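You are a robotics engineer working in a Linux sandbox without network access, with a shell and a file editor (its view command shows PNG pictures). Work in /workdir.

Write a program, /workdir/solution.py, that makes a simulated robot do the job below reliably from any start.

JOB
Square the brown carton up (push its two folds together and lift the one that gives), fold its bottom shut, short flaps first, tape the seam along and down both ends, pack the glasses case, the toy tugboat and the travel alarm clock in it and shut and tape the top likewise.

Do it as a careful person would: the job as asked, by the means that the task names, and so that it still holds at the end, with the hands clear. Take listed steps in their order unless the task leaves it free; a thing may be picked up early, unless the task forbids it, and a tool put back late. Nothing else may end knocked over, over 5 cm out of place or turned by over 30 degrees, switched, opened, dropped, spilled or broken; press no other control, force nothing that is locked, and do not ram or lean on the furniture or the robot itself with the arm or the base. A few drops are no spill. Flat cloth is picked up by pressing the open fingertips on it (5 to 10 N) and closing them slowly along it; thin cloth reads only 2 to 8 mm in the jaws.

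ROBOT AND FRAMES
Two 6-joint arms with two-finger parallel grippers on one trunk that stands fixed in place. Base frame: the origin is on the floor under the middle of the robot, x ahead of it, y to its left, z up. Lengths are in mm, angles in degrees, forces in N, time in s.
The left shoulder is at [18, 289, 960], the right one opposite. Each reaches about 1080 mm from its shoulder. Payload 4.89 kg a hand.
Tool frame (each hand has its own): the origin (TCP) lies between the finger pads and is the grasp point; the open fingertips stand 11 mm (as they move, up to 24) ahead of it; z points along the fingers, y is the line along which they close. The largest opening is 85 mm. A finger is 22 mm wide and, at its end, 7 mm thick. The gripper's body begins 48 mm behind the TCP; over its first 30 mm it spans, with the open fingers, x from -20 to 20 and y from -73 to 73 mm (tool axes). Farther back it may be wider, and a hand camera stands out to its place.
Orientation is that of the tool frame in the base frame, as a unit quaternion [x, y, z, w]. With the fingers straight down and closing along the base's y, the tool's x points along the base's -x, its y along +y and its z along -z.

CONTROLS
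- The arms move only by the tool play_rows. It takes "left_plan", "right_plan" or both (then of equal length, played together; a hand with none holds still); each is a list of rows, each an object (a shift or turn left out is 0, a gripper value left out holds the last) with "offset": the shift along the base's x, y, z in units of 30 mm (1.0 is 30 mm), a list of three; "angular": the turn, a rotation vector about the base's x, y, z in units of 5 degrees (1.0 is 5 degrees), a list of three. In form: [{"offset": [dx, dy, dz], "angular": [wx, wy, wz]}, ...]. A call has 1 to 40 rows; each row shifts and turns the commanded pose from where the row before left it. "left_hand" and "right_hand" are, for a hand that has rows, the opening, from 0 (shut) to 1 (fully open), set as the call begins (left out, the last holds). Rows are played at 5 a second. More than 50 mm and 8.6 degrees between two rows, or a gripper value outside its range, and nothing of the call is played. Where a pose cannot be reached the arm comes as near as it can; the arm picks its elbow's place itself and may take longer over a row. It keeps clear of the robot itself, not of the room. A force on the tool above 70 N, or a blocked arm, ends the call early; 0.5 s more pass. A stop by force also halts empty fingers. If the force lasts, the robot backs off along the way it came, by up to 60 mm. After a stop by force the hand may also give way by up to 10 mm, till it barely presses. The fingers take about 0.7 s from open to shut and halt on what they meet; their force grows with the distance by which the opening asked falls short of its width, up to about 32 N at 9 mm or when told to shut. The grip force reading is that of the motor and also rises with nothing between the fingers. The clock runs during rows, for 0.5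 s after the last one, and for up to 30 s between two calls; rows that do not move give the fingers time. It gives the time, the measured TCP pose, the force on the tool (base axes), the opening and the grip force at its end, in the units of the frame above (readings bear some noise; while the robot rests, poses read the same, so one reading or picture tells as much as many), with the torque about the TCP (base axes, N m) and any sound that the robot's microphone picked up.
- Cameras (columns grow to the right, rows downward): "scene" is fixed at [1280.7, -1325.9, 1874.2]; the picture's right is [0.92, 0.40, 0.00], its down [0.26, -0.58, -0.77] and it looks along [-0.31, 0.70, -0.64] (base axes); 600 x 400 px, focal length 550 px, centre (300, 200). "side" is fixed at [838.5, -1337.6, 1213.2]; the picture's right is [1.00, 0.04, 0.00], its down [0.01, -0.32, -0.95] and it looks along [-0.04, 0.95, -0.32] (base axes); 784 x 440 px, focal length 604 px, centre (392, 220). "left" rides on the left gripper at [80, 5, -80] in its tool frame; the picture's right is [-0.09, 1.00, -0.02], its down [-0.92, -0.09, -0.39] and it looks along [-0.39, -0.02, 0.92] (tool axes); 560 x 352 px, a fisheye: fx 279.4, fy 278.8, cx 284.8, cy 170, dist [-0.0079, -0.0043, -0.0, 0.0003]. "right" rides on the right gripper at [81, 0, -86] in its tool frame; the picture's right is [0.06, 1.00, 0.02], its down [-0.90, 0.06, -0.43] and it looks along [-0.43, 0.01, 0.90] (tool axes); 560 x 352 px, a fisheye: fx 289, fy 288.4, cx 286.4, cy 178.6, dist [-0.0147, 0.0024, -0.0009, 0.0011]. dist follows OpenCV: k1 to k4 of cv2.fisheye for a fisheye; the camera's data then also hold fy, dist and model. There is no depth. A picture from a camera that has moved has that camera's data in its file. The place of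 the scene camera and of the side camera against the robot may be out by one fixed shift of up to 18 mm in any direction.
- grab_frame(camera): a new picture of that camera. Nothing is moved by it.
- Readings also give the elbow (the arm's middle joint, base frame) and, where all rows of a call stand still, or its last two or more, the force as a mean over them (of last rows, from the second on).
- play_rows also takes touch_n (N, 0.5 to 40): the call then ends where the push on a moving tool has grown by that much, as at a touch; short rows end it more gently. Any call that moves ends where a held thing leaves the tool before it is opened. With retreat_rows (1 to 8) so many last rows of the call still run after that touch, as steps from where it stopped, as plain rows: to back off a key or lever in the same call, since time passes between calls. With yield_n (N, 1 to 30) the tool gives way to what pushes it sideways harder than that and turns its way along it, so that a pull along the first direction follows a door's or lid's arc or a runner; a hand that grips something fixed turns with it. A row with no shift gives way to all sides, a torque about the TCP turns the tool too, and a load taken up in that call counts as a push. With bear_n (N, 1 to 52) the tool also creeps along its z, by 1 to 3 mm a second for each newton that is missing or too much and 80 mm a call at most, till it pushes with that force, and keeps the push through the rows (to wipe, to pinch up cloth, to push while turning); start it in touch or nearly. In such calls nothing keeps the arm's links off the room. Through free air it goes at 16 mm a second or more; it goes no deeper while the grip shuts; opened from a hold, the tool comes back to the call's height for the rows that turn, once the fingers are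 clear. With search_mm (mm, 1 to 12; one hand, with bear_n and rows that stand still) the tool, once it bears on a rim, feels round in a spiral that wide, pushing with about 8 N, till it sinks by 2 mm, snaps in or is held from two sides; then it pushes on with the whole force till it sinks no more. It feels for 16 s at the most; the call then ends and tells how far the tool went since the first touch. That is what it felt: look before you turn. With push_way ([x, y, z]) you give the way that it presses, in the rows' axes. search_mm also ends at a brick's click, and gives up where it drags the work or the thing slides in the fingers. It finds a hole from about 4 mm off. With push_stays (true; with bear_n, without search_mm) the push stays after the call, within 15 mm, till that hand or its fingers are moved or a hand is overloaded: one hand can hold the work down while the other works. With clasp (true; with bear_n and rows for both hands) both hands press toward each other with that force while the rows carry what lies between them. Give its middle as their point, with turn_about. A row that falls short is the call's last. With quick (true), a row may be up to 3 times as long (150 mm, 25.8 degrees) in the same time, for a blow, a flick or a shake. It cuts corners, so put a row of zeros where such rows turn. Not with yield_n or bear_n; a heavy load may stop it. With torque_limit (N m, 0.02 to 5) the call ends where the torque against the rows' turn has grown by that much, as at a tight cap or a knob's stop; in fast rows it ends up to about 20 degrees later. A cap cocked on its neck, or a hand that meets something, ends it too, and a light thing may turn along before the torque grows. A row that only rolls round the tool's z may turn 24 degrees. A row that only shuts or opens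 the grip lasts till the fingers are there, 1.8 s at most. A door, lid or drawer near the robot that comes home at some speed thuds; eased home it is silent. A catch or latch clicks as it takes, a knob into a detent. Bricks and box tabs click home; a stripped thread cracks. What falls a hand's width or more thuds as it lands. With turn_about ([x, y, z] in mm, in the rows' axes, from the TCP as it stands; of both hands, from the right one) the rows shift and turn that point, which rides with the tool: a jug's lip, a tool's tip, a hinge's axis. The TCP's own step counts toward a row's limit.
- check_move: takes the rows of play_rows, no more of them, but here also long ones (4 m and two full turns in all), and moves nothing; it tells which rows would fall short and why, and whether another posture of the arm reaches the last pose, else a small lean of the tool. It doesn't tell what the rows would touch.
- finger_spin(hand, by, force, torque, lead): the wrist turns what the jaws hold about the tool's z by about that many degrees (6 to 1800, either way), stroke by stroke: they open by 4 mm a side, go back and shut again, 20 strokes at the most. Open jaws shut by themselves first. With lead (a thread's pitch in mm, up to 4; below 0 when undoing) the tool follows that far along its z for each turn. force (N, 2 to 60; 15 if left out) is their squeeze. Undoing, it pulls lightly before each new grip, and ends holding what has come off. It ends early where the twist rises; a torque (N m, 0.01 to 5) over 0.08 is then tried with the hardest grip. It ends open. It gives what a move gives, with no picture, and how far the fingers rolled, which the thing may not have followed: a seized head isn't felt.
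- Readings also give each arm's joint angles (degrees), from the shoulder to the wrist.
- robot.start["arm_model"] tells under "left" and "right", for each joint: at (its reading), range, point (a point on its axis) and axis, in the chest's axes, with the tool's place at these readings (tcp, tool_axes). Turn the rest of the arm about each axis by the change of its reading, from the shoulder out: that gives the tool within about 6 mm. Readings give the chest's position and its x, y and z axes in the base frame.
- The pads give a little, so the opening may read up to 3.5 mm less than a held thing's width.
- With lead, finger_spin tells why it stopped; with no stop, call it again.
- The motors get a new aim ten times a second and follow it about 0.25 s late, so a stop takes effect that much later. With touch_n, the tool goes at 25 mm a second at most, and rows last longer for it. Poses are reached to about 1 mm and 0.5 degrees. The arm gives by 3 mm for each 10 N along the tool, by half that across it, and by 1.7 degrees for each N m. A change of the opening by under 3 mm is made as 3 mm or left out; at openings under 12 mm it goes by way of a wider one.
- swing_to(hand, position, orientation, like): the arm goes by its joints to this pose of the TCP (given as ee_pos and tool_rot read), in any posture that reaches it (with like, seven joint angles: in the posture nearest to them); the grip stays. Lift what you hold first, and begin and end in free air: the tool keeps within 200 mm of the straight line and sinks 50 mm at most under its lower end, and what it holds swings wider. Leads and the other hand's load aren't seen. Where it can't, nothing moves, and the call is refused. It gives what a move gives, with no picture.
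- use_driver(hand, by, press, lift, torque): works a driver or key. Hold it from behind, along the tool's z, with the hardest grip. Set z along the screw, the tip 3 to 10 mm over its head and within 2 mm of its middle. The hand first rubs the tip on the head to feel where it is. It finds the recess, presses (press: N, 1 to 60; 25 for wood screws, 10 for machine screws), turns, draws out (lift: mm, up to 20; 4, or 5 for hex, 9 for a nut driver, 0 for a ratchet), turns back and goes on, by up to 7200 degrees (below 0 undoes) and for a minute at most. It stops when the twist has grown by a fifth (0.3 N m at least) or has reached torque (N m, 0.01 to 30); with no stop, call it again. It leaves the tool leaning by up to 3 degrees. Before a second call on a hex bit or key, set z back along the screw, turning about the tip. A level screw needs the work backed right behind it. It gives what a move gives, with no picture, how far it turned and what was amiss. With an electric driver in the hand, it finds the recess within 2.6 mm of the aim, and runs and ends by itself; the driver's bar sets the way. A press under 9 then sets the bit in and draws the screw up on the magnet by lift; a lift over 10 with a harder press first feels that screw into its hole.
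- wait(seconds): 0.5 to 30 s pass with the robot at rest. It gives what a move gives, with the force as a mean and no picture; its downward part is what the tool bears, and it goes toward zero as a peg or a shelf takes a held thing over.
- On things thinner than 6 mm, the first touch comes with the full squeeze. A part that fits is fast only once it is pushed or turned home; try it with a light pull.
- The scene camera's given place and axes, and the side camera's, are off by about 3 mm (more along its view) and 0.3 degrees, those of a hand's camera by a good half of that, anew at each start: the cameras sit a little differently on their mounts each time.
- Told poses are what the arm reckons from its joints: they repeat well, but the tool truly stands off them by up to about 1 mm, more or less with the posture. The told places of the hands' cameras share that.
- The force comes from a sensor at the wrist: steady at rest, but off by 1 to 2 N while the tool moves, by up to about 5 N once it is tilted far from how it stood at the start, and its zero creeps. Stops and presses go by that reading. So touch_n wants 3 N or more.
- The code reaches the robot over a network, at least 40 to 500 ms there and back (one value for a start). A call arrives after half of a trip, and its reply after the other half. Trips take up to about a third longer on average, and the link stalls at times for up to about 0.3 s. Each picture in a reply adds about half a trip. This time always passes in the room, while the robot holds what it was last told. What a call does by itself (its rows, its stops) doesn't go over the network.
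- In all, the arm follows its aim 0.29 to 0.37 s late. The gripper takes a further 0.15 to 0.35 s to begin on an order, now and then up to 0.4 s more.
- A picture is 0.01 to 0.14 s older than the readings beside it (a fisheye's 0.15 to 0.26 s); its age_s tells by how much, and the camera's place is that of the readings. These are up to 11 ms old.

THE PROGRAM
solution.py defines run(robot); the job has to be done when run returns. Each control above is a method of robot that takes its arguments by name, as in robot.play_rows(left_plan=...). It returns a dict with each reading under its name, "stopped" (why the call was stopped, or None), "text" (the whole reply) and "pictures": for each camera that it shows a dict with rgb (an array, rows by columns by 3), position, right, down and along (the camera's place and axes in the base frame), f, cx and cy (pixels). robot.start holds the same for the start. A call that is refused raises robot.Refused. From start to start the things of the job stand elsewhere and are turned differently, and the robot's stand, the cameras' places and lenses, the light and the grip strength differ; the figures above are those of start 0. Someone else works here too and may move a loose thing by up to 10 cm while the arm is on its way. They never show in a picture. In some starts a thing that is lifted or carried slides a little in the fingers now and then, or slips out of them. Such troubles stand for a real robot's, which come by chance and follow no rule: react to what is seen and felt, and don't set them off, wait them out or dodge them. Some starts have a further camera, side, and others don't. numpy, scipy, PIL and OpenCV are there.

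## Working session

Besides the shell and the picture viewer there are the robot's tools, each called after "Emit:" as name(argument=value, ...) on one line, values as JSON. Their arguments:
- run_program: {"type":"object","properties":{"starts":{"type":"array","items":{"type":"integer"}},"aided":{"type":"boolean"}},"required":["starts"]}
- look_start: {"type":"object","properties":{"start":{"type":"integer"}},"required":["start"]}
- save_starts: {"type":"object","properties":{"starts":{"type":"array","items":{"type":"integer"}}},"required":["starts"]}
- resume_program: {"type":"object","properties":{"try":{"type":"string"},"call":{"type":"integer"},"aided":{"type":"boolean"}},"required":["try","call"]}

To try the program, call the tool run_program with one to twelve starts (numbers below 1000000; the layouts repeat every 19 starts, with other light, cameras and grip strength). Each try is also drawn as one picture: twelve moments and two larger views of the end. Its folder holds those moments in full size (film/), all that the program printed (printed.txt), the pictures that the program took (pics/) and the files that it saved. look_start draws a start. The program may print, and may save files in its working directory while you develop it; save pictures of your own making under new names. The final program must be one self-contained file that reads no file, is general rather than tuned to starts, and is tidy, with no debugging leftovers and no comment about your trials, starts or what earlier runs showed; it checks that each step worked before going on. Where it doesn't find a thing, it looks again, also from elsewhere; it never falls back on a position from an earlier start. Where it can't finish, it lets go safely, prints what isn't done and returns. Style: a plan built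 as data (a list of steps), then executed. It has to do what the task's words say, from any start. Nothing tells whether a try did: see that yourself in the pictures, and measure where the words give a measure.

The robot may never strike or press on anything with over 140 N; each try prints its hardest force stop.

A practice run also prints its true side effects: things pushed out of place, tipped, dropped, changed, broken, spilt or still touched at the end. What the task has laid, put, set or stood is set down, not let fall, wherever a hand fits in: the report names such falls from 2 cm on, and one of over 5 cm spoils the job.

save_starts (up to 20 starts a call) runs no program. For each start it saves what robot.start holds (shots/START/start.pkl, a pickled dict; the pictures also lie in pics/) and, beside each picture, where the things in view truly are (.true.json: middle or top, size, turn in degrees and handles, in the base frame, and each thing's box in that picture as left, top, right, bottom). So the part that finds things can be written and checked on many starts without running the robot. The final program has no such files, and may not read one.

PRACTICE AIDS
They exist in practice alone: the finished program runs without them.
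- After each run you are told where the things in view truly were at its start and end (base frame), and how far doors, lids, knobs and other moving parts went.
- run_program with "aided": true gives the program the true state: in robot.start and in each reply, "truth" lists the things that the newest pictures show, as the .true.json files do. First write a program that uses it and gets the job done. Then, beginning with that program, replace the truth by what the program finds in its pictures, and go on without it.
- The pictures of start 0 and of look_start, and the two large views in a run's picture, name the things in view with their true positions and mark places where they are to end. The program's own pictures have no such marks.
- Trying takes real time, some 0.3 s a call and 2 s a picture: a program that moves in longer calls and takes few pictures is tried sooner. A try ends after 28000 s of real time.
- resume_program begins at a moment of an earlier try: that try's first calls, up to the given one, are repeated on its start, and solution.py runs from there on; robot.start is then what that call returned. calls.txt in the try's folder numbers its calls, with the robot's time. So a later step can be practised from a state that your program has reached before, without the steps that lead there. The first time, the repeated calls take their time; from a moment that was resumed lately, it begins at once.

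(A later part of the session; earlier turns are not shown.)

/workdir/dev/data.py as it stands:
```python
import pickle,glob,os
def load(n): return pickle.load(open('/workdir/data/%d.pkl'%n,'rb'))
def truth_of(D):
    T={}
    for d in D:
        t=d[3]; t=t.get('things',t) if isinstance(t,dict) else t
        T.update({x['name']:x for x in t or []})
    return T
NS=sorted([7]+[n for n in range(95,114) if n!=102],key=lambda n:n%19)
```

```bash
cd /workdir && ls && wc -l src/* dev/* && cat dev/vis2.py && cat dev/vis_test.py && cat dev/off.py
```

```text
bak
cam.py
crop.py
data
dev
dry.py
gunpos.py
kine.sh
last.sh
lg.sh
mk.sh
mont.py
pics
pr.sh
res.py
runs
shots
solution.py
src
start0
tmp
   100 src/a_geometry.py
   154 src/b_arm.py
   124 src/c_motion.py
   201 src/d_vision.py
    63 src/e_things.py
   215 src/f_moves.py
   173 src/g_bench.py
   145 src/h_worker.py
   360 src/i_steps.py
    50 dev/col.py
    33 dev/col_stats.py
     9 dev/data.py
    63 dev/dbg.py
    18 dev/e1.py
    32 dev/e10.py
    16 dev/e11.py
    26 dev/e12.py
    21 dev/e13.py
    14 dev/e14.py
    10 dev/e15.py
    43 dev/e16.py
    15 dev/e17.py
    20 dev/e2.py
    25 dev/e3.py
    25 dev/e4.py
    40 dev/e5.py
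     7 dev/e6.py
    14 dev/e7.py
    34 dev/e8.py
    16 dev/e9.py
     9 dev/ed.py
    34 dev/fake.py
    25 dev/flap.py
    13 dev/g2.py
    17 dev/gun.py
    49 dev/kin.py
    52 dev/kine.py
    94 dev/lib0.py
    61 dev/off.py
     1 dev/r.py
     1 dev/r2.py
    35 dev/sq.py
     0 dev/st020.txt
    26 dev/top.py
    20 dev/turn.py
    13 dev/vis2.py
    37 dev/vis_test.py
    18 dev/x.py
  2571 total
exec(open('/workdir/dev/off.py').read())
import os
def seen(w,name,fits,sights):
    f,shape=max(fits,key=lambda p:(p[0].quality>0.35,p[0].cover)); T=TRUE.places[name]; k=[p[1] is shape for p in fits].index(True)
    OUT[name]='%s%s %.2f %s'%(name.split()[-1][:4],'*'*k,f.quality,'' if f.pose is None else '%.0f/%.0f'%(np.linalg.norm((f.pose-T)[:2,3]),wrap(yaw_of(f.pose)-yaw_of(T),180)))
for a in sys.argv[1:]:
    if a.isdigit():
        D=pickle.load(open('/workdir/data/%s.pkl'%a,'rb')); n=int(a)%19; shots=[]
        for tag,cam,p,t,aim,op in D:
            if tag in('down','ahead') and cam in HANDS:
                B=[arm_balls(h,joints_for(h,aim[h]),hand_balls(85)) for h in HANDS]; shots.append((p,tuple(map(np.concatenate,zip(*B)))))
    else: n=int(a.split('start')[1])%19; shots=[shot_of(a,k) for k in (4,5,8,9)]
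    TRUE=bench(n); w=fresh(); w.table=TRUE.table; OUT={}; t=time.time(); w.find_table(shots); print(a,' | '.join(OUT.values()),'%.0fs'%(time.time()-t),flush=True)
import sys,time; sys.path[:0]=['/workdir/dev','/workdir']
from data import *
for f in 'a_geometry b_arm c_motion d_vision'.split(): exec(open('/workdir/src/%s.py'%f).read())
def shots_of(D):
    S={}
    for tag,c,p,t,aim,o in D:
        if c=='scene': continue
        other=[d for d in D if d[0]==(tag if tag=='down' else 'ahead') and d[1]==OTHER[c]][0]
        B=[arm_balls(c,joints_for(c,aim),hand_balls(o)),arm_balls(OTHER[c],joints_for(OTHER[c],other[4]),hand_balls(85))]
        S.setdefault(tag,[]).append((p,tuple(np.concatenate(x) for x in zip(*B))))
    return S

M={'glasses case':('blue',[prism([(x*a,y*b) for a,b in((70,18),(62,26)) for x in(-1,1) for y in(-1,1)],4,28)]),
'toy tugboat':('red',[prism([(-46,-14),(-46,14),(-36,21),(-36,-21),(15,21),(15,-21),(46,0)],6,22)]),
'travel alarm clock':('yellow',[block((-27,27),(-14,14),(3,49))]),
'brown carton':('brown',[block((-111,259),(-123,123),(2,9))]),
'red tape gun':('red',[block((-153,-26),(-26,-6),(13,46)),prism(circle(38,10,37),54,55)]),
'leaflet':('light',[np.array([(x,y,z) for x in(-210,210) for y,z in((-96,0),(40,265))],float)])}
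if __name__=='__main__':
  I=[]; OUT={}
  for n in NS:
    D=load(n); T=truth_of(D); S=shots_of(D); z=T['glasses case']['centre'][2]-16; t=time.time()
    P,h=table_outline(S['down']+S['ahead'],z)
    ss=[Sight(x,P,h).balance() for x in S['down']+S['ahead']]; line='%2d %s '%(n%19,2*h); OUT[n%19]={'table':(P,h)}
    for k,(tint,b) in M.items():
        p,q=search(ss,tint,b)
        near=[Sight(x,P,h).balance() for x in S[{'brown carton':'carton','red tape gun':'gun'}.get(k,'items')]]
        def err(p):
            if p is None: return '-'
            if k not in T: return '%d,%d,%d'%(*p[:2,3],yaw_of(p))
            e=inv(placed(*T[k]['centre'],T[k]['yaw']))@p
            return '%d,%d,%d'%(*e[:2,3].round(),round(wrap(yaw_of(e),180 if tint in('blue','yellow') else 360)))
        line+='| %s q%.1f'%(err(p),q)
        if k!='leaflet': p,q=search(near,tint,b); line+=' > %s q%.1f '%(err(p),q)
        OUT[n%19][k]=p
    print(line,'%.0fs'%(time.time()-t))
  pickle.dump(OUT,open('/workdir/data/fits.pkl','wb'))
"""offline helpers: load core, make a Bench without robot"""
import sys,glob,json,pickle,time
from PIL import Image
for f in sorted(glob.glob('/workdir/src/*.py')): exec(compile(open(f).read(),f,'exec'))
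np.set_printoptions(suppress=True,precision=1,linewidth=160)
LAY=pickle.load(open('/workdir/data/layouts.pkl','rb'))
TN={LEAFLET:'leaflet',GUN:'red tape gun',CARTON:'brown carton',CASE:'glasses case',BOAT:'toy tugboat',CLOCK:'travel alarm clock'}
def pic(path):
    d=json.load(open(path[:-4]+'.json')); d={k:(np.array(v) if isinstance(v,list) else v) for k,v in d.items()}; d['rgb']=np.array(Image.open(path).convert('RGB')); return d
def noballs(): return (np.array([[0,0,-5000.]]),np.array([1.]))
def show(P): return '(%.0f,%.0f,%.0f) %.1f'%(*P[:3,3],yaw_of(P))
def bench(n,w=None):
    w=fresh(w); L=LAY[n]; w.top,w.half=L['table']; w.table=w.top[2,3]
    if w.half[0]<w.half[1]: w.top,w.half=w.top@turn(Z,90),w.half[::-1]
    for k,t in TN.items():
        P=L[t]
        if k==CARTON: P=P@frame(75*X)
        if k==CLOCK: P=P@turn(Z,90)
        w.note(k,P)
    side=np.sign(apply(inv(w.top),w.places[LEAFLET][:3,3])[1])
    w.things['wall']=(w.top@frame((0,side*(w.half[1]+200),0)),np.array([2500,200,2000]))
    return w
def explain(w,place,moves,skip,body=None,lim=15):
    balls={}
    for i,(fl,moment) in enumerate(postures(place[None],moves)):
        balls.update({h:arm_balls(h,*p) for h,p in moment.items()}); g={}
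        if len(balls)==2:
            (a,ra),(b,rb)=balls['left'],balls['right']; d=np.linalg.norm(a[0][:,None]-b[0][None],axis=-1)-ra[:,None]-rb; d[:35]-=11; d[:,:35]-=11
            g['apart%s'%(tuple(int(x) for x in np.unravel_index(np.nan_to_num(d).argmin(),d.shape)),)]=d.min()
        for h in moment:
            q=moment[h][0][0]; jr=np.nan_to_num(np.minimum(q-LIMITS[:,0],LIMITS[:,1]-q),nan=-99); g[h[0]+'.q%d'%(jr.argmin()+1)]=jr.min()
            c,r=part(balls[h],LINKS); g[h[0]+'.own']=own_gap(balls[h])[0]; g[h[0]+'.table']=(c[0,:,2]-r).min()-w.table
            for n,b in w.things.items():
                if n not in skip: g[h[0]+'.'+n]=box_gap(part(balls[h],MOVING),b)[0]
            if body: g[h[0]+'.body']=box_gap((c,r),box_around(place,body.bounds))[0]
        s=' '.join('%s=%.0f'%kv for kv in g.items() if kv[1]<lim)
        if s: print('  ',i,'F' if fl else '',s)
KNOWN=SHAPES+[a for p in PLAN for a in p if isinstance(a,Shape)]
def dec(s): return KNOWN[s] if isinstance(s,int) else Shape(*s)
FIRST={s.name:s for s in SHAPES[::-1]}
def seen(*a): pass
def fresh(w=None):
    w=w or Packer.__new__(Packer); w.things={}; w.places={}; w.shapes=dict(FIRST); w.doubts={}; w.forms={shape.name: [each for each in SHAPES if each.name == shape.name] for shape in SHAPES}; return w
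def load(run,step):
    w=fresh(); d=pickle.load(open('/workdir/runs/%s/state%02d.pkl'%(run,step),'rb'))
    if 'forms' in d: d['shapes']={k:dec(v) for k,v in d['shapes'].items()}; d['forms']={k:[dec(s) for s in v] for k,v in d['forms'].items()}
    else: del d['shapes']
    w.__dict__.update(d); return w
def shot_of(run,num,opening=85):
    p=glob.glob('/workdir/runs/%s/pics/%03d_*.png'%(run,num))[0]; P=pic(p); hand='left' if 'left' in p else 'right'
    s=pic('/workdir/runs/%s/pics/000_%s.png'%(run,hand))
    def cam(P): return frame(P['position'],Rotation.from_matrix(np.column_stack([P[a] for a in('right','down','along')])).as_matrix())
    sts=sorted(glob.glob('/workdir/runs/%s/state*.pkl'%run))
    m=pickle.load(open(sts[-1],'rb'))['mounts'].get(hand)
    if m is None: m=frame((80,2,-83),np.array([[0,1,0],[-.91,0,-.41],[-.41,0,.91]]).T)
    T=cam(P)@inv(m); hb=hand_balls(opening); return P,(apply(T,hb[:,:3]),hb[:,3])
def paint(s,tint,bodies=()):
    v=s.shows(tint); im=np.uint8(np.clip(np.exp(s.colour)*70,0,255))*s.seen[...,None]; m=np.uint8(127+127*v)[...,None].repeat(3,-1)
    for b in bodies:
        for a in (im,m): cv2.polylines(a,[np.int32(s.cast(b).round())],True,(0,255,0))
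    return im,m
```

```bash
cd /workdir && cat mk.sh kine.sh lg.sh res.py dev/r.py dev/dbg.py
```

```text
#!/bin/bash
# mk.sh dev/x.py ... : core + given files -> solution.py
cd /workdir; cat src/[a-z]_*.py dev/dbg.py "$@" > solution.py
#!/bin/bash
cd /workdir; A=(${@:-$(seq 0 18)}); echo ${A[@]} | tr ' ' '\n' | OMP_NUM_THREADS=1 OPENBLAS_NUM_THREADS=1 xargs -P2 -n1 python3 dev/kine.py 2>&1 | sort -n
#!/bin/bash
# lg.sh RUN_startN FIRST [LAST]: log of plan steps
sed -n "/^$2 /,/^$(( ${3:-$2} + 1 )) /p" /workdir/runs/$1/log.txt | sed 's/array(//; s/\.,/,/g; s/, */,/g; s/\[ */[/g; s/\.\])/]/; s/^ */ /; s/ off o/ o/g; s/np.float64//g; s/; the commanded pose.*//' | cut -c1-${W:-150}
"""res.py RUN STEP [LAST]: builds solution.py that resumes RUN at plan step STEP; prints the call to resume from"""
import sys,glob,re,base64,os
run=sorted(glob.glob('/workdir/runs/%s*'%sys.argv[1]))[0]; i=int(sys.argv[2]); last=int((sys.argv[3:] or [99])[0])
t=float(re.findall(r'^%d .* t([\d.]+)$'%i,open(run+('/log.txt' if os.path.exists(run+'/log.txt') else '/printed.txt')).read(),re.M)[0])
call=max(int(l.split()[0]) for l in open(run+'/calls.txt') if float(l.split()[1])<=t+0.06)
open('/workdir/dev/r2.py','w').write("def run(robot): dev_run(robot,%d,%d,%r)\n"%(i,last,base64.b64encode(open(run+'/state%02d.pkl'%i,'rb').read())))
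os.system('/workdir/mk.sh %s dev/r2.py'%os.environ.get('X','')); print(os.path.basename(run),call)
def run(robot): dev_run(robot)


import pickle, base64, builtins
LOG=open('log.txt','w')
def print(*a): builtins.print(*a,file=LOG,flush=True)
def truth(a,cam='scene'):
    t=a.robot.grab_frame(camera=cam).get('truth')
    if isinstance(t,dict): t=t.get('things',t)
    return {x['name']:x for x in t or []}
def ang(a,keys='',cam='scene'):
    T=truth(a,cam); d={''.join(w[0] for w in n.split()[2:]):t['now'] for n,t in T.items() if 'now' in t}
    s=' '.join('%s=%s'%kv for kv in d.items())
    t=T.get('brown carton inside')
    return s+(' box %s %s'%(t['top'],t['yaw']) if t else '')
def where(a):
    T=truth(a); return '; '.join('%s %s %s'%(n.split()[-1],t.get('middle',t.get('centre')),t.get('yaw')) for n,t in T.items() if 'carton' not in n)
VERBOSE=[False]
def trace(a,place,kind,ways):
    if VERBOSE[0] and kind in('roll','glide','feel','land','dwell','take'):
        print('   ',kind,' | '.join('%s F%s off%s o%.0f'%(h[0],(place[:3,:3].T@(a.force(h)-a.zero[h])).round(1).tolist(),(place[:3,:3].T@a.offset[h]).round(1).tolist() if kind in('feel','roll') else '',a.opening(h))+(' g%.0f'%a.reply[h+'_gripper_force'] if kind=='take' else '') for h in ways or HANDS).replace(', ',','),a.sounds[-1:] or '','t%.0f'%a.reply['time'])
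KEEP='aim load table things top half places shapes forms mounts work_spot flat_spot reserved lane quarter side'.split()
KNOWN=SHAPES+[a for p in PLAN for a in p if isinstance(a,Shape)]
def enc(s): return next((i for i,k in enumerate(KNOWN) if k is s),tuple(s))
def dec(s): return KNOWN[s] if isinstance(s,int) else Shape(*s)
def dump(w,i):
    d={k:getattr(w,k) for k in KEEP if hasattr(w,k)}; d['shapes']={k:enc(v) for k,v in w.shapes.items()}; d['forms']={k:[enc(s) for s in v] for k,v in w.forms.items()}
    pickle.dump(d,open('state%02d.pkl'%i,'wb'))
def restore(w,text):
    d=pickle.loads(base64.b64decode(text)); d['shapes']={k:dec(v) for k,v in d['shapes'].items()}; d['forms']={k:[dec(s) for s in v] for k,v in d['forms'].items()}; w.__dict__.update(d)
TN={LEAFLET:'leaflet',GUN:'red tape gun',CASE:'glasses case',BOAT:'toy tugboat',CLOCK:'travel alarm clock'}
TRUTH={}
class Spy:
    def __init__(s,r): s.r=r
    def __getattr__(s,k): return getattr(s.r,k)
    def grab_frame(s,camera):
        g=s.r.grab_frame(camera=camera); t=g.get('truth')
        if isinstance(t,dict): t=t.get('things',t)
        TRUTH.clear(); TRUTH.update({x['name']:x for x in t or []}); return g
def seen(w,name,fits,sights):
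    f,shape=max(fits,key=lambda p:(p[0].quality>0.55,p[0].cover)); e=''
    if f.pose is not None:
        t=TRUTH.get(TN.get(name,'brown carton inside'))
        if t and shape is not FLAT:
            d=apply(inv(f.pose),t.get('centre',t.get('top'))); e='err %.0f %.0f %.0f'%(d[0],d[1],wrap(t['yaw']-yaw_of(f.pose),90))+(' tilt %d'%t['tilt'] if t.get('tilt') else '')
        e='(%.0f,%.0f) %.0f '%(*f.pose[:2,3],yaw_of(f.pose))+e
    print('  locate' if len(sights)==1 else '  find',name.split()[-1],e,' '.join('%.2f/%.0f'%(p[0].quality,p[0].cover) for p in fits))
def dev_run(robot,first=0,last=99,state=None,verbose=True):
    VERBOSE[0]=verbose; w=Packer(Spy(robot))
    if state: restore(w,state)
    for i,(text,step,*a) in enumerate(PLAN):
        if first<=i<=last:
            dump(w,i); print(i,text,'t%.1f'%w.reply['time']); said=[]
            for attempt in range(7):
                try:
                    if attempt:
                        w.let_go()
                        if i>2: w.locate(CARTON)
                    step(w,*a); break
                except Trouble as e:
                    e=re.sub('; the commanded.*| .the readings are.*','',str(e)); said.append(e)
                    print('TROUBLE',e,'t%.0f'%w.reply['time']); builtins.print('T',i,e); print('  TRUTH',ang(w),where(w))
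                    if attempt==6 or said.count(e)>2 and 'left the tool' not in e: builtins.print('GAVE UP'); return
            if verbose and i>4: print('  TRUTH',ang(w))
```

```bash
cd /workdir && cat src/a_geometry.py src/b_arm.py src/c_motion.py
```

```text
"""Squares up a flat carton, tapes its bottom, packs three things into it and tapes its top.

Lengths are in mm, angles in degrees, forces in N. Poses are 4 x 4 matrices in the robot's base frame.
"""
import collections
import itertools
import math
import re

import cv2
import numpy as np
from scipy.optimize import minimize
from scipy.spatial.transform import Rotation


class Trouble(Exception):
    """A step could not be done, or its check failed."""


# ---------------------------------------------------------------- poses

X, Y, Z = np.eye(3)
HANDS = ('left', 'right')
OTHER = {'left': 'right', 'right': 'left'}


def sin(degrees):
    return np.sin(np.radians(degrees))


def cos(degrees):
    return np.cos(np.radians(degrees))


def unit(vector):
    return np.asarray(vector, float) / np.linalg.norm(vector)


def frame(origin=(0, 0, 0), axes=np.eye(3)):
    pose = np.eye(4)
    pose[:3, :3], pose[:3, 3] = axes, origin
    return pose


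def turn(axis, degrees):
    return frame(axes=Rotation.from_rotvec(unit(axis) * math.radians(degrees)).as_matrix())


def placed(x, y, z, yaw):
    return frame((x, y, z)) @ turn(Z, yaw)


def moved(pose, by):
    return frame(by) @ pose


def inv(pose):
    return np.linalg.inv(pose)


def apply(pose, points):
    return np.asarray(points, float) @ pose[:3, :3].T + pose[:3, 3]


def spread(poses, points):
    """The points as each of many poses places them."""
    return poses[..., None, :3, 3] + points @ np.swapaxes(poses[..., :3, :3], -1, -2)


def yaw_of(pose):
    return math.degrees(math.atan2(pose[1, 0], pose[0, 0]))


def wrap(degrees, period=360):
    return (degrees + period / 2) % period - period / 2


def distance(a, b):
    """How far two poses are apart, as a length and an angle."""
    return np.linalg.norm(a[:3, 3] - b[:3, 3]), math.degrees(Rotation.from_matrix(a[:3, :3].T @ b[:3, :3]).magnitude())


def between(a, b, count):
    """count poses on the straight way from a to b, b included."""
    spin = Rotation.from_matrix(b[:3, :3] @ a[:3, :3].T).as_rotvec()
    return [frame(a[:3, 3] + (b - a)[:3, 3] * t, Rotation.from_rotvec(spin * t).as_matrix() @ a[:3, :3])
            for t in np.arange(1, count + 1) / count]


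def tool_at(point, back, camera, contact=(0, 0, 0)):
    """Tool pose with its point `contact` at `point`, the wrist toward `back` and the camera toward `camera`."""
    z = -unit(back)
    x = unit(camera - z * (camera @ z))
    return frame(point, np.column_stack([x, np.cross(z, x), z])) @ frame(-np.asarray(contact, float))


def leaning(toward, degrees):
    return Z * cos(degrees) + toward * sin(degrees)


# ---------------------------------------------------------------- arm model

MIRROR = {'left': -1, 'right': 1}
LIMITS = np.array([[-120, 120], [-80, 108], [5, 161], [-62, 269], [12, 166], [-171, 171]], float)
UPPER_ARM, FOREARM, OFFSET, LINK, HAND = 425.0, 392.2, 134.0, 100.0, 242.0
STROKE = 85.0
BODY = [(frame((30, 0, 772)), np.array([140, 550, 25])), (frame((-80, 0, 1300)), np.array([30, 30, 600]))]
ROOT, MIDDLE, FAR_END, RIDING = slice(0, 11), slice(11, 24), slice(25, None), slice(35, None)
MOVING, LINKS = slice(8, None), slice(8, 35)
OWN_MARGIN = 22.0
NOTHING = np.zeros((0, 4))


def shoulder(hand):
    return np.array([60.0, -420.0 * MIRROR[hand], 960.0])


def skeleton(hand, q):
    """Lateral axis, elbow, two wrist centres and tool pose for joint angles q (..., 6)."""
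    m = MIRROR[hand]
    q1, q2, q3, q4, q5, q6 = np.moveaxis(np.asarray(q, float)[..., None], -2, 0)
    ahead = cos(q1) * X + sin(m * q1) * Y
    lateral = m * np.cross(Z, ahead)
    elbow = shoulder(hand) + UPPER_ARM * (sin(q2) * ahead + cos(q2) * Z)
    wrist = elbow + FOREARM * (sin(q2 + q3) * ahead + cos(q2 + q3) * Z)
    pitch = q2 + q3 - q4
    link = cos(pitch) * ahead - sin(pitch) * Z
    z = lateral * cos(q5) - (sin(pitch) * ahead + cos(pitch) * Z) * sin(q5)
    x = -link * cos(q6) - np.cross(z, link) * sin(m * q6)
    hub = wrist + OFFSET * lateral + LINK * link
    pose = np.zeros(z.shape[:-1] + (4, 4))
    pose[..., :3, :], pose[..., 3, 3] = np.stack([x, np.cross(z, x), z, hub + HAND * z], -1), 1
    return lateral, elbow, wrist, hub, pose


def joints_for(hand, poses):
    """Joint angles (elbow up) for tool poses; NaN where a pose is too far."""
    poses, m = np.asarray(poses), MIRROR[hand]
    x, z = poses[..., :3, 0], poses[..., :3, 2]
    d = poses[..., :3, 3] - HAND * z - shoulder(hand)
    with np.errstate(invalid='ignore'):
        r = np.sqrt(d[..., 0] ** 2 + d[..., 1] ** 2 - OFFSET ** 2)
        heading = np.arctan2(d[..., 1], d[..., 0]) - np.arctan2(m * OFFSET, r)
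        ahead = np.stack([np.cos(heading), np.sin(heading), 0 * heading], -1)
        q5 = np.arccos(np.clip(m * (np.cross(Z, ahead) * z).sum(-1), -1, 1))
        pitch = np.arctan2(-(z * ahead).sum(-1), -z[..., 2])
        link = np.cos(pitch)[..., None] * ahead - np.sin(pitch)[..., None] * Z
        r, h = r - LINK * np.cos(pitch), d[..., 2] + LINK * np.sin(pitch)
        q3 = np.arccos((r ** 2 + h ** 2 - UPPER_ARM ** 2 - FOREARM ** 2) / (2 * UPPER_ARM * FOREARM))
        q2 = np.arctan2(r, h) - np.arctan2(FOREARM * np.sin(q3), UPPER_ARM + FOREARM * np.cos(q3))
        q6 = m * np.arctan2((np.cross(x, link) * z).sum(-1), -(link * x).sum(-1))
        q = np.degrees(np.stack([m * heading, q2, q3, q2 + q3 - pitch, q5, q6], -1))
        q[..., 3] = (q[..., 3] + 76) % 360 - 76
    return q


def joint_room(q):
    """Degrees left to the nearest joint limit; negative where a pose can't be reached."""
    return np.nan_to_num(np.minimum(q - LIMITS[:, 0], LIMITS[:, 1] - q), nan=-99).min(-1)


def fingertip(opening):
    """How far the fingertips stand ahead of the TCP."""
    return float(np.interp(opening, [0, 29, 51, 68, 85], [24.5, 24, 21, 17, 11]))


def hand_balls(opening):
    """Spheres (x, y, z, radius) over the gripper and its camera, in the tool frame."""
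    half, tip, knuckle = opening / 2, fingertip(opening), 44 + opening * 0.15
    finger = [(half + 3, tip - 10, 11), (half + 6, tip - 28, 14), (half + 12, tip - 46, 19),
              (knuckle, -55, 21), (knuckle - 4, -80, 21)]
    return np.array([(0, 0, -72, 28), (0, 0, -105, 40), (0, 0, -140, 41), (-36, 0, -102, 28), (82, 0, -98, 32),
                     (55, 0, -118, 22)] + [(0, side * y, z, r) for y, z, r in finger for side in (-1, 1)], float)


def arm_balls(hand, q, riding):
    """Centres (..., n, 3) and radii of spheres along an arm and on what rides with its tool."""
    n, elbow, wrist, hub, pose = skeleton(hand, q)
    top, z, bend = shoulder(hand) + 0 * n, pose[..., :3, 2], wrist + OFFSET * n
    links = [(top - 110 * Z, top + 10 * Z, 3, 66), (top + 80 * n, top + 150 * n, 2, 66),
             (top + 138 * n, elbow + 138 * n, 8, 54), (elbow + 20 * n, elbow + 150 * n, 3, 64),
             (elbow + 7 * n, wrist + 7 * n, 9, 44), (wrist - 15 * n, bend, 4, 46),
             (bend - 0.15 * (hub - bend), hub, 3, 46), (hub - 20 * z, hub + 70 * z, 3, 45)]
    centres = np.stack([a + (b - a) * t for a, b, count, _ in links for t in np.linspace(0, 1, count)], -2)
    radii = [radius for _, _, count, radius in links for _ in range(count)]
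    return np.concatenate([centres, spread(pose, riding[:, :3])], -2), np.concatenate([radii, riding[:, 3]])


def part(balls, which):
    return balls[0][..., which, :], balls[1][which]


def box_gap(balls, box):
    (centres, radii), (pose, half) = balls, box
    d = np.abs((centres - pose[:3, 3]) @ pose[:3, :3]) - half
    return (np.linalg.norm(np.maximum(d, 0), axis=-1) + np.minimum(d.max(-1), 0) - radii).min(-1)


def ball_gap(one, two):
    a, b = one[0], two[0]
    square = (a * a).sum(-1)[..., :, None] + (b * b).sum(-1)[..., None, :] - 2 * a @ np.swapaxes(b, -1, -2)
    return (np.sqrt(np.maximum(square, 0)) - one[1][:, None] - two[1]).min((-1, -2))


def own_gap(balls):
    """Room between an arm's far end and the rest of the robot, less the margin its controller keeps."""
    end = part(balls, FAR_END)
    gaps = [ball_gap(end, part(balls, ROOT)), ball_gap(part(balls, RIDING), part(balls, MIDDLE))]
    return np.min(gaps + [box_gap(end, box) for box in BODY], 0) - OWN_MARGIN


def mutual_gap(one, two):
    """Room between the two arms; their links keep a margin that their hands need not."""
    return ball_gap(*[(centres, radii + OWN_MARGIN / 2 * (np.arange(len(radii)) < LINKS.stop)) for centres, radii in (one, two)])


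def find_route(start, goal, is_free):
    """A short chain of joint postures from start to goal whose links are free (two random trees)."""
    def is_open(a, b):
        return is_free(np.linspace(a, b, int(np.abs((b - a) * weight).max() / 1.5) + 2))

    def climb(tree, k):
        return [tree[k][0]] + (climb(tree, tree[k][1]) if k else [])

    weight = np.array([1, 1, 0.7, 0.4, 0.35, 0.25])
    random = np.random.default_rng(0)
    low = np.maximum(np.minimum(start, goal) - 45, LIMITS[:, 0])
    high = np.minimum(np.maximum(start, goal) + 45, LIMITS[:, 1])
    trees, chain = [[(start, 0)], [(goal, 0)]], [start, goal] if is_open(start, goal) else None
    for attempt in range(0 if chain else 2500):
        target, tips = random.uniform(low, high), []
        for tree in trees if attempt % 2 else trees[::-1]:
            k = int(np.argmin(np.linalg.norm((np.array([q for q, _ in tree]) - target) * weight, axis=1)))
            way = target - tree[k][0]
            if not tips:
                target = tree[k][0] + way * min(1, random.uniform(3, 20) / np.linalg.norm(way * weight))
            if is_open(tree[k][0], target):
                tree.append((target, k))
                tips.append(target)
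            else:
                break
        if len(tips) == 2:
            chain = climb(trees[0], len(trees[0]) - 1)[::-1] + climb(trees[1], len(trees[1]) - 1)[1:]
            break
    if chain is None:
        return None
    for _ in range(60 if len(chain) > 2 else 0):
        i, j = sorted(random.choice(len(chain) - 1, 2, replace=False))
        a, b = (chain[k] + (chain[k + 1] - chain[k]) * random.random() for k in (i, j))
        if is_open(a, b):
            chain[i + 1:j + 1] = [a, b]
    return chain


# ---------------------------------------------------------------- moving the arms

class Arms:
    """Drives both arms, and keeps them clear of each other, the table and the boxes in `things`."""

    def __init__(self, robot):
        self.robot = robot
        self.reply = robot.wait(seconds=0.5)
        self.aim = {hand: self.pose(hand) for hand in HANDS}
        self.load = {hand: NOTHING for hand in HANDS}
        self.table = None
        self.things = {}
        self.sounds = []

    def pose(self, hand):
        return frame(self.reply[hand + '_ee_pos'], Rotation.from_quat(self.reply[hand + '_tool_rot']).as_matrix())

    def joints(self, hand):
        return np.delete(np.array(self.reply[hand + '_joint angles'], float), 2)

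    def opening(self, hand):
        return self.reply[hand + '_opening']

    def force(self, hand):
        return np.array(self.reply.get(hand + '_mean force') or self.reply[hand + '_contact_force'], float)

    def forces(self):
        return {hand: self.force(hand) for hand in HANDS}

    def balls(self, hand, q=None, opening=None):
        riding = np.vstack([hand_balls(self.opening(hand) if opening is None else opening), self.load[hand]])
        return arm_balls(hand, self.joints(hand) if q is None else q, riding)

    def room_gap(self, balls, skip=()):
        moving = part(balls, MOVING)
        gaps = [box_gap(moving, box) for name, box in self.things.items() if name not in skip]
        return np.min(gaps + [(moving[0][..., 2] - moving[1]).min(-1) - self.table], 0)

    def gap(self, hand, q, skip=(), opening=None):
        balls = self.balls(hand, q, opening)
        return np.min([own_gap(balls), mutual_gap(balls, self.balls(OTHER[hand])), self.room_gap(balls, skip)], 0)

    def wait(self, seconds):
        self.reply = self.robot.wait(seconds=seconds)

    def play(self, ways, step=40, rest=2, grips=None, **options):
        """Moves hands together through their lists of poses. Returns whether a touch ended the move."""
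        ways = {hand: way if isinstance(way, list) else [way] for hand, way in ways.items()}
        rows = {hand: [self.aim[hand]] for hand in ways}
        for goals in zip(*ways.values()):
            spans = [distance(rows[hand][-1], goal) for hand, goal in zip(ways, goals)]
            count = max(max(1, math.ceil(length / step), math.ceil(angle / min(8, step / 2))) for length, angle in spans)
            for hand, goal in zip(ways, goals):
                rows[hand] += between(rows[hand][-1], goal, count)
        rows = {hand: poses[1:] + poses[-1:] * rest for hand, poses in rows.items()}
        while all(rows.values()):
            plans = {hand + '_plan': as_rows(self.aim[hand], poses[:40]) for hand, poses in rows.items()}
            openings = {hand + '_hand': width / STROKE for hand, width in (grips or {}).items()}
            self.reply = self.robot.play_rows(**plans, **openings, **options)
            self.sounds += re.findall('heard: (.*)', self.reply['text'])
            stop, short = self.reply['stopped'] or '', re.search('.*out of reach.*', self.reply['text'])
            for hand, poses in rows.items():
                self.aim[hand] = self.pose(hand) if stop or short else poses[:40][-1]
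            if short:
                raise Trouble(short.group())
            if 'held thing left' in stop and not any(len(self.load[hand]) for hand in ways):
                done = int(re.search(r'row (\d+)', stop).group(1)) - 1
                rows = {hand: between(self.aim[hand], poses[done], 3) + poses[done + 1:] for hand, poses in rows.items()}
            elif 'as much as was asked' in stop:
                return True
            elif stop:
                raise Trouble(stop)
            else:
                rows = {hand: poses[40:] for hand, poses in rows.items()}
        return False

    def shift(self, ways, **options):
        return self.play({hand: moved(self.aim[hand], by) for hand, by in ways.items()}, **options)

    def press(self, ways, force, stiffness, zero):
        """Edges hands along their ways until they push with about that force more than `zero`."""
        gone, step, slack = 0, 0, 0.4 + 0.08 * force
        for _ in range(24):
            missing = force - np.mean([(zero[hand] - self.force(hand)) @ way for hand, way in ways.items()])
            if -slack < missing < 0.4 + 0.08 * force:
                return
            if missing * step < 0:
                stiffness, slack = 1.4 * stiffness, 2 * slack
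            step = np.clip(missing / stiffness, -7, 7)
            gone += step
            if abs(gone) > 32:
                break
            self.shift({hand: step * way for hand, way in ways.items()}, step=3.5, rest=3)
        raise Trouble('the %s hand does not feel what it should press on' % ' and the '.join(ways))

    def grip(self, hand, width):
        self.play({hand: self.aim[hand]}, rest=6, grips={hand: width})

    def travel(self, hand, goal, opening=None, skip=(), margin=25):
        """Takes one hand through free air to a pose; the other arm stays where it is."""
        start, end = self.joints(hand), joints_for(hand, goal)
        if joint_room(end) < 0:
            raise Trouble('the %s hand cannot reach %s' % (hand, goal[:3, 3].round()))
        widest = max(self.opening(hand), opening or 0)
        ends = self.gap(hand, np.array([start, end]), skip, widest)
        if ends[1] < 0:
            raise Trouble('there is no room for the %s arm at %s' % (hand, goal[:3, 3].round()))

        def is_free(q):
            away = np.abs(q[:, None] - [start, end]).max(-1)
            return np.all(self.gap(hand, q, skip, widest) > np.minimum((ends - 2 + 0.6 * away).min(-1), margin))

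        chain = find_route(start, end, is_free)
        if chain is None:
            raise Trouble('the %s arm finds no way to %s' % (hand, goal[:3, 3].round()))
        postures = [q for a, b in zip(chain, chain[1:]) for q in np.linspace(a, b, int(np.abs(b - a).max() / 4) + 2)[1:]]
        way = list(skeleton(hand, np.array(postures))[-1][:-1]) + [goal]
        self.play({hand: way}, step=45, grips=None if opening is None else {hand: opening})


def as_rows(start, poses):
    return [{'offset': ((b - a)[:3, 3] / 30).tolist(),
             'angular': (Rotation.from_matrix(b[:3, :3] @ a[:3, :3].T).as_rotvec(degrees=True) / 5).tolist()}
            for a, b in zip([start] + poses, poses)]
```

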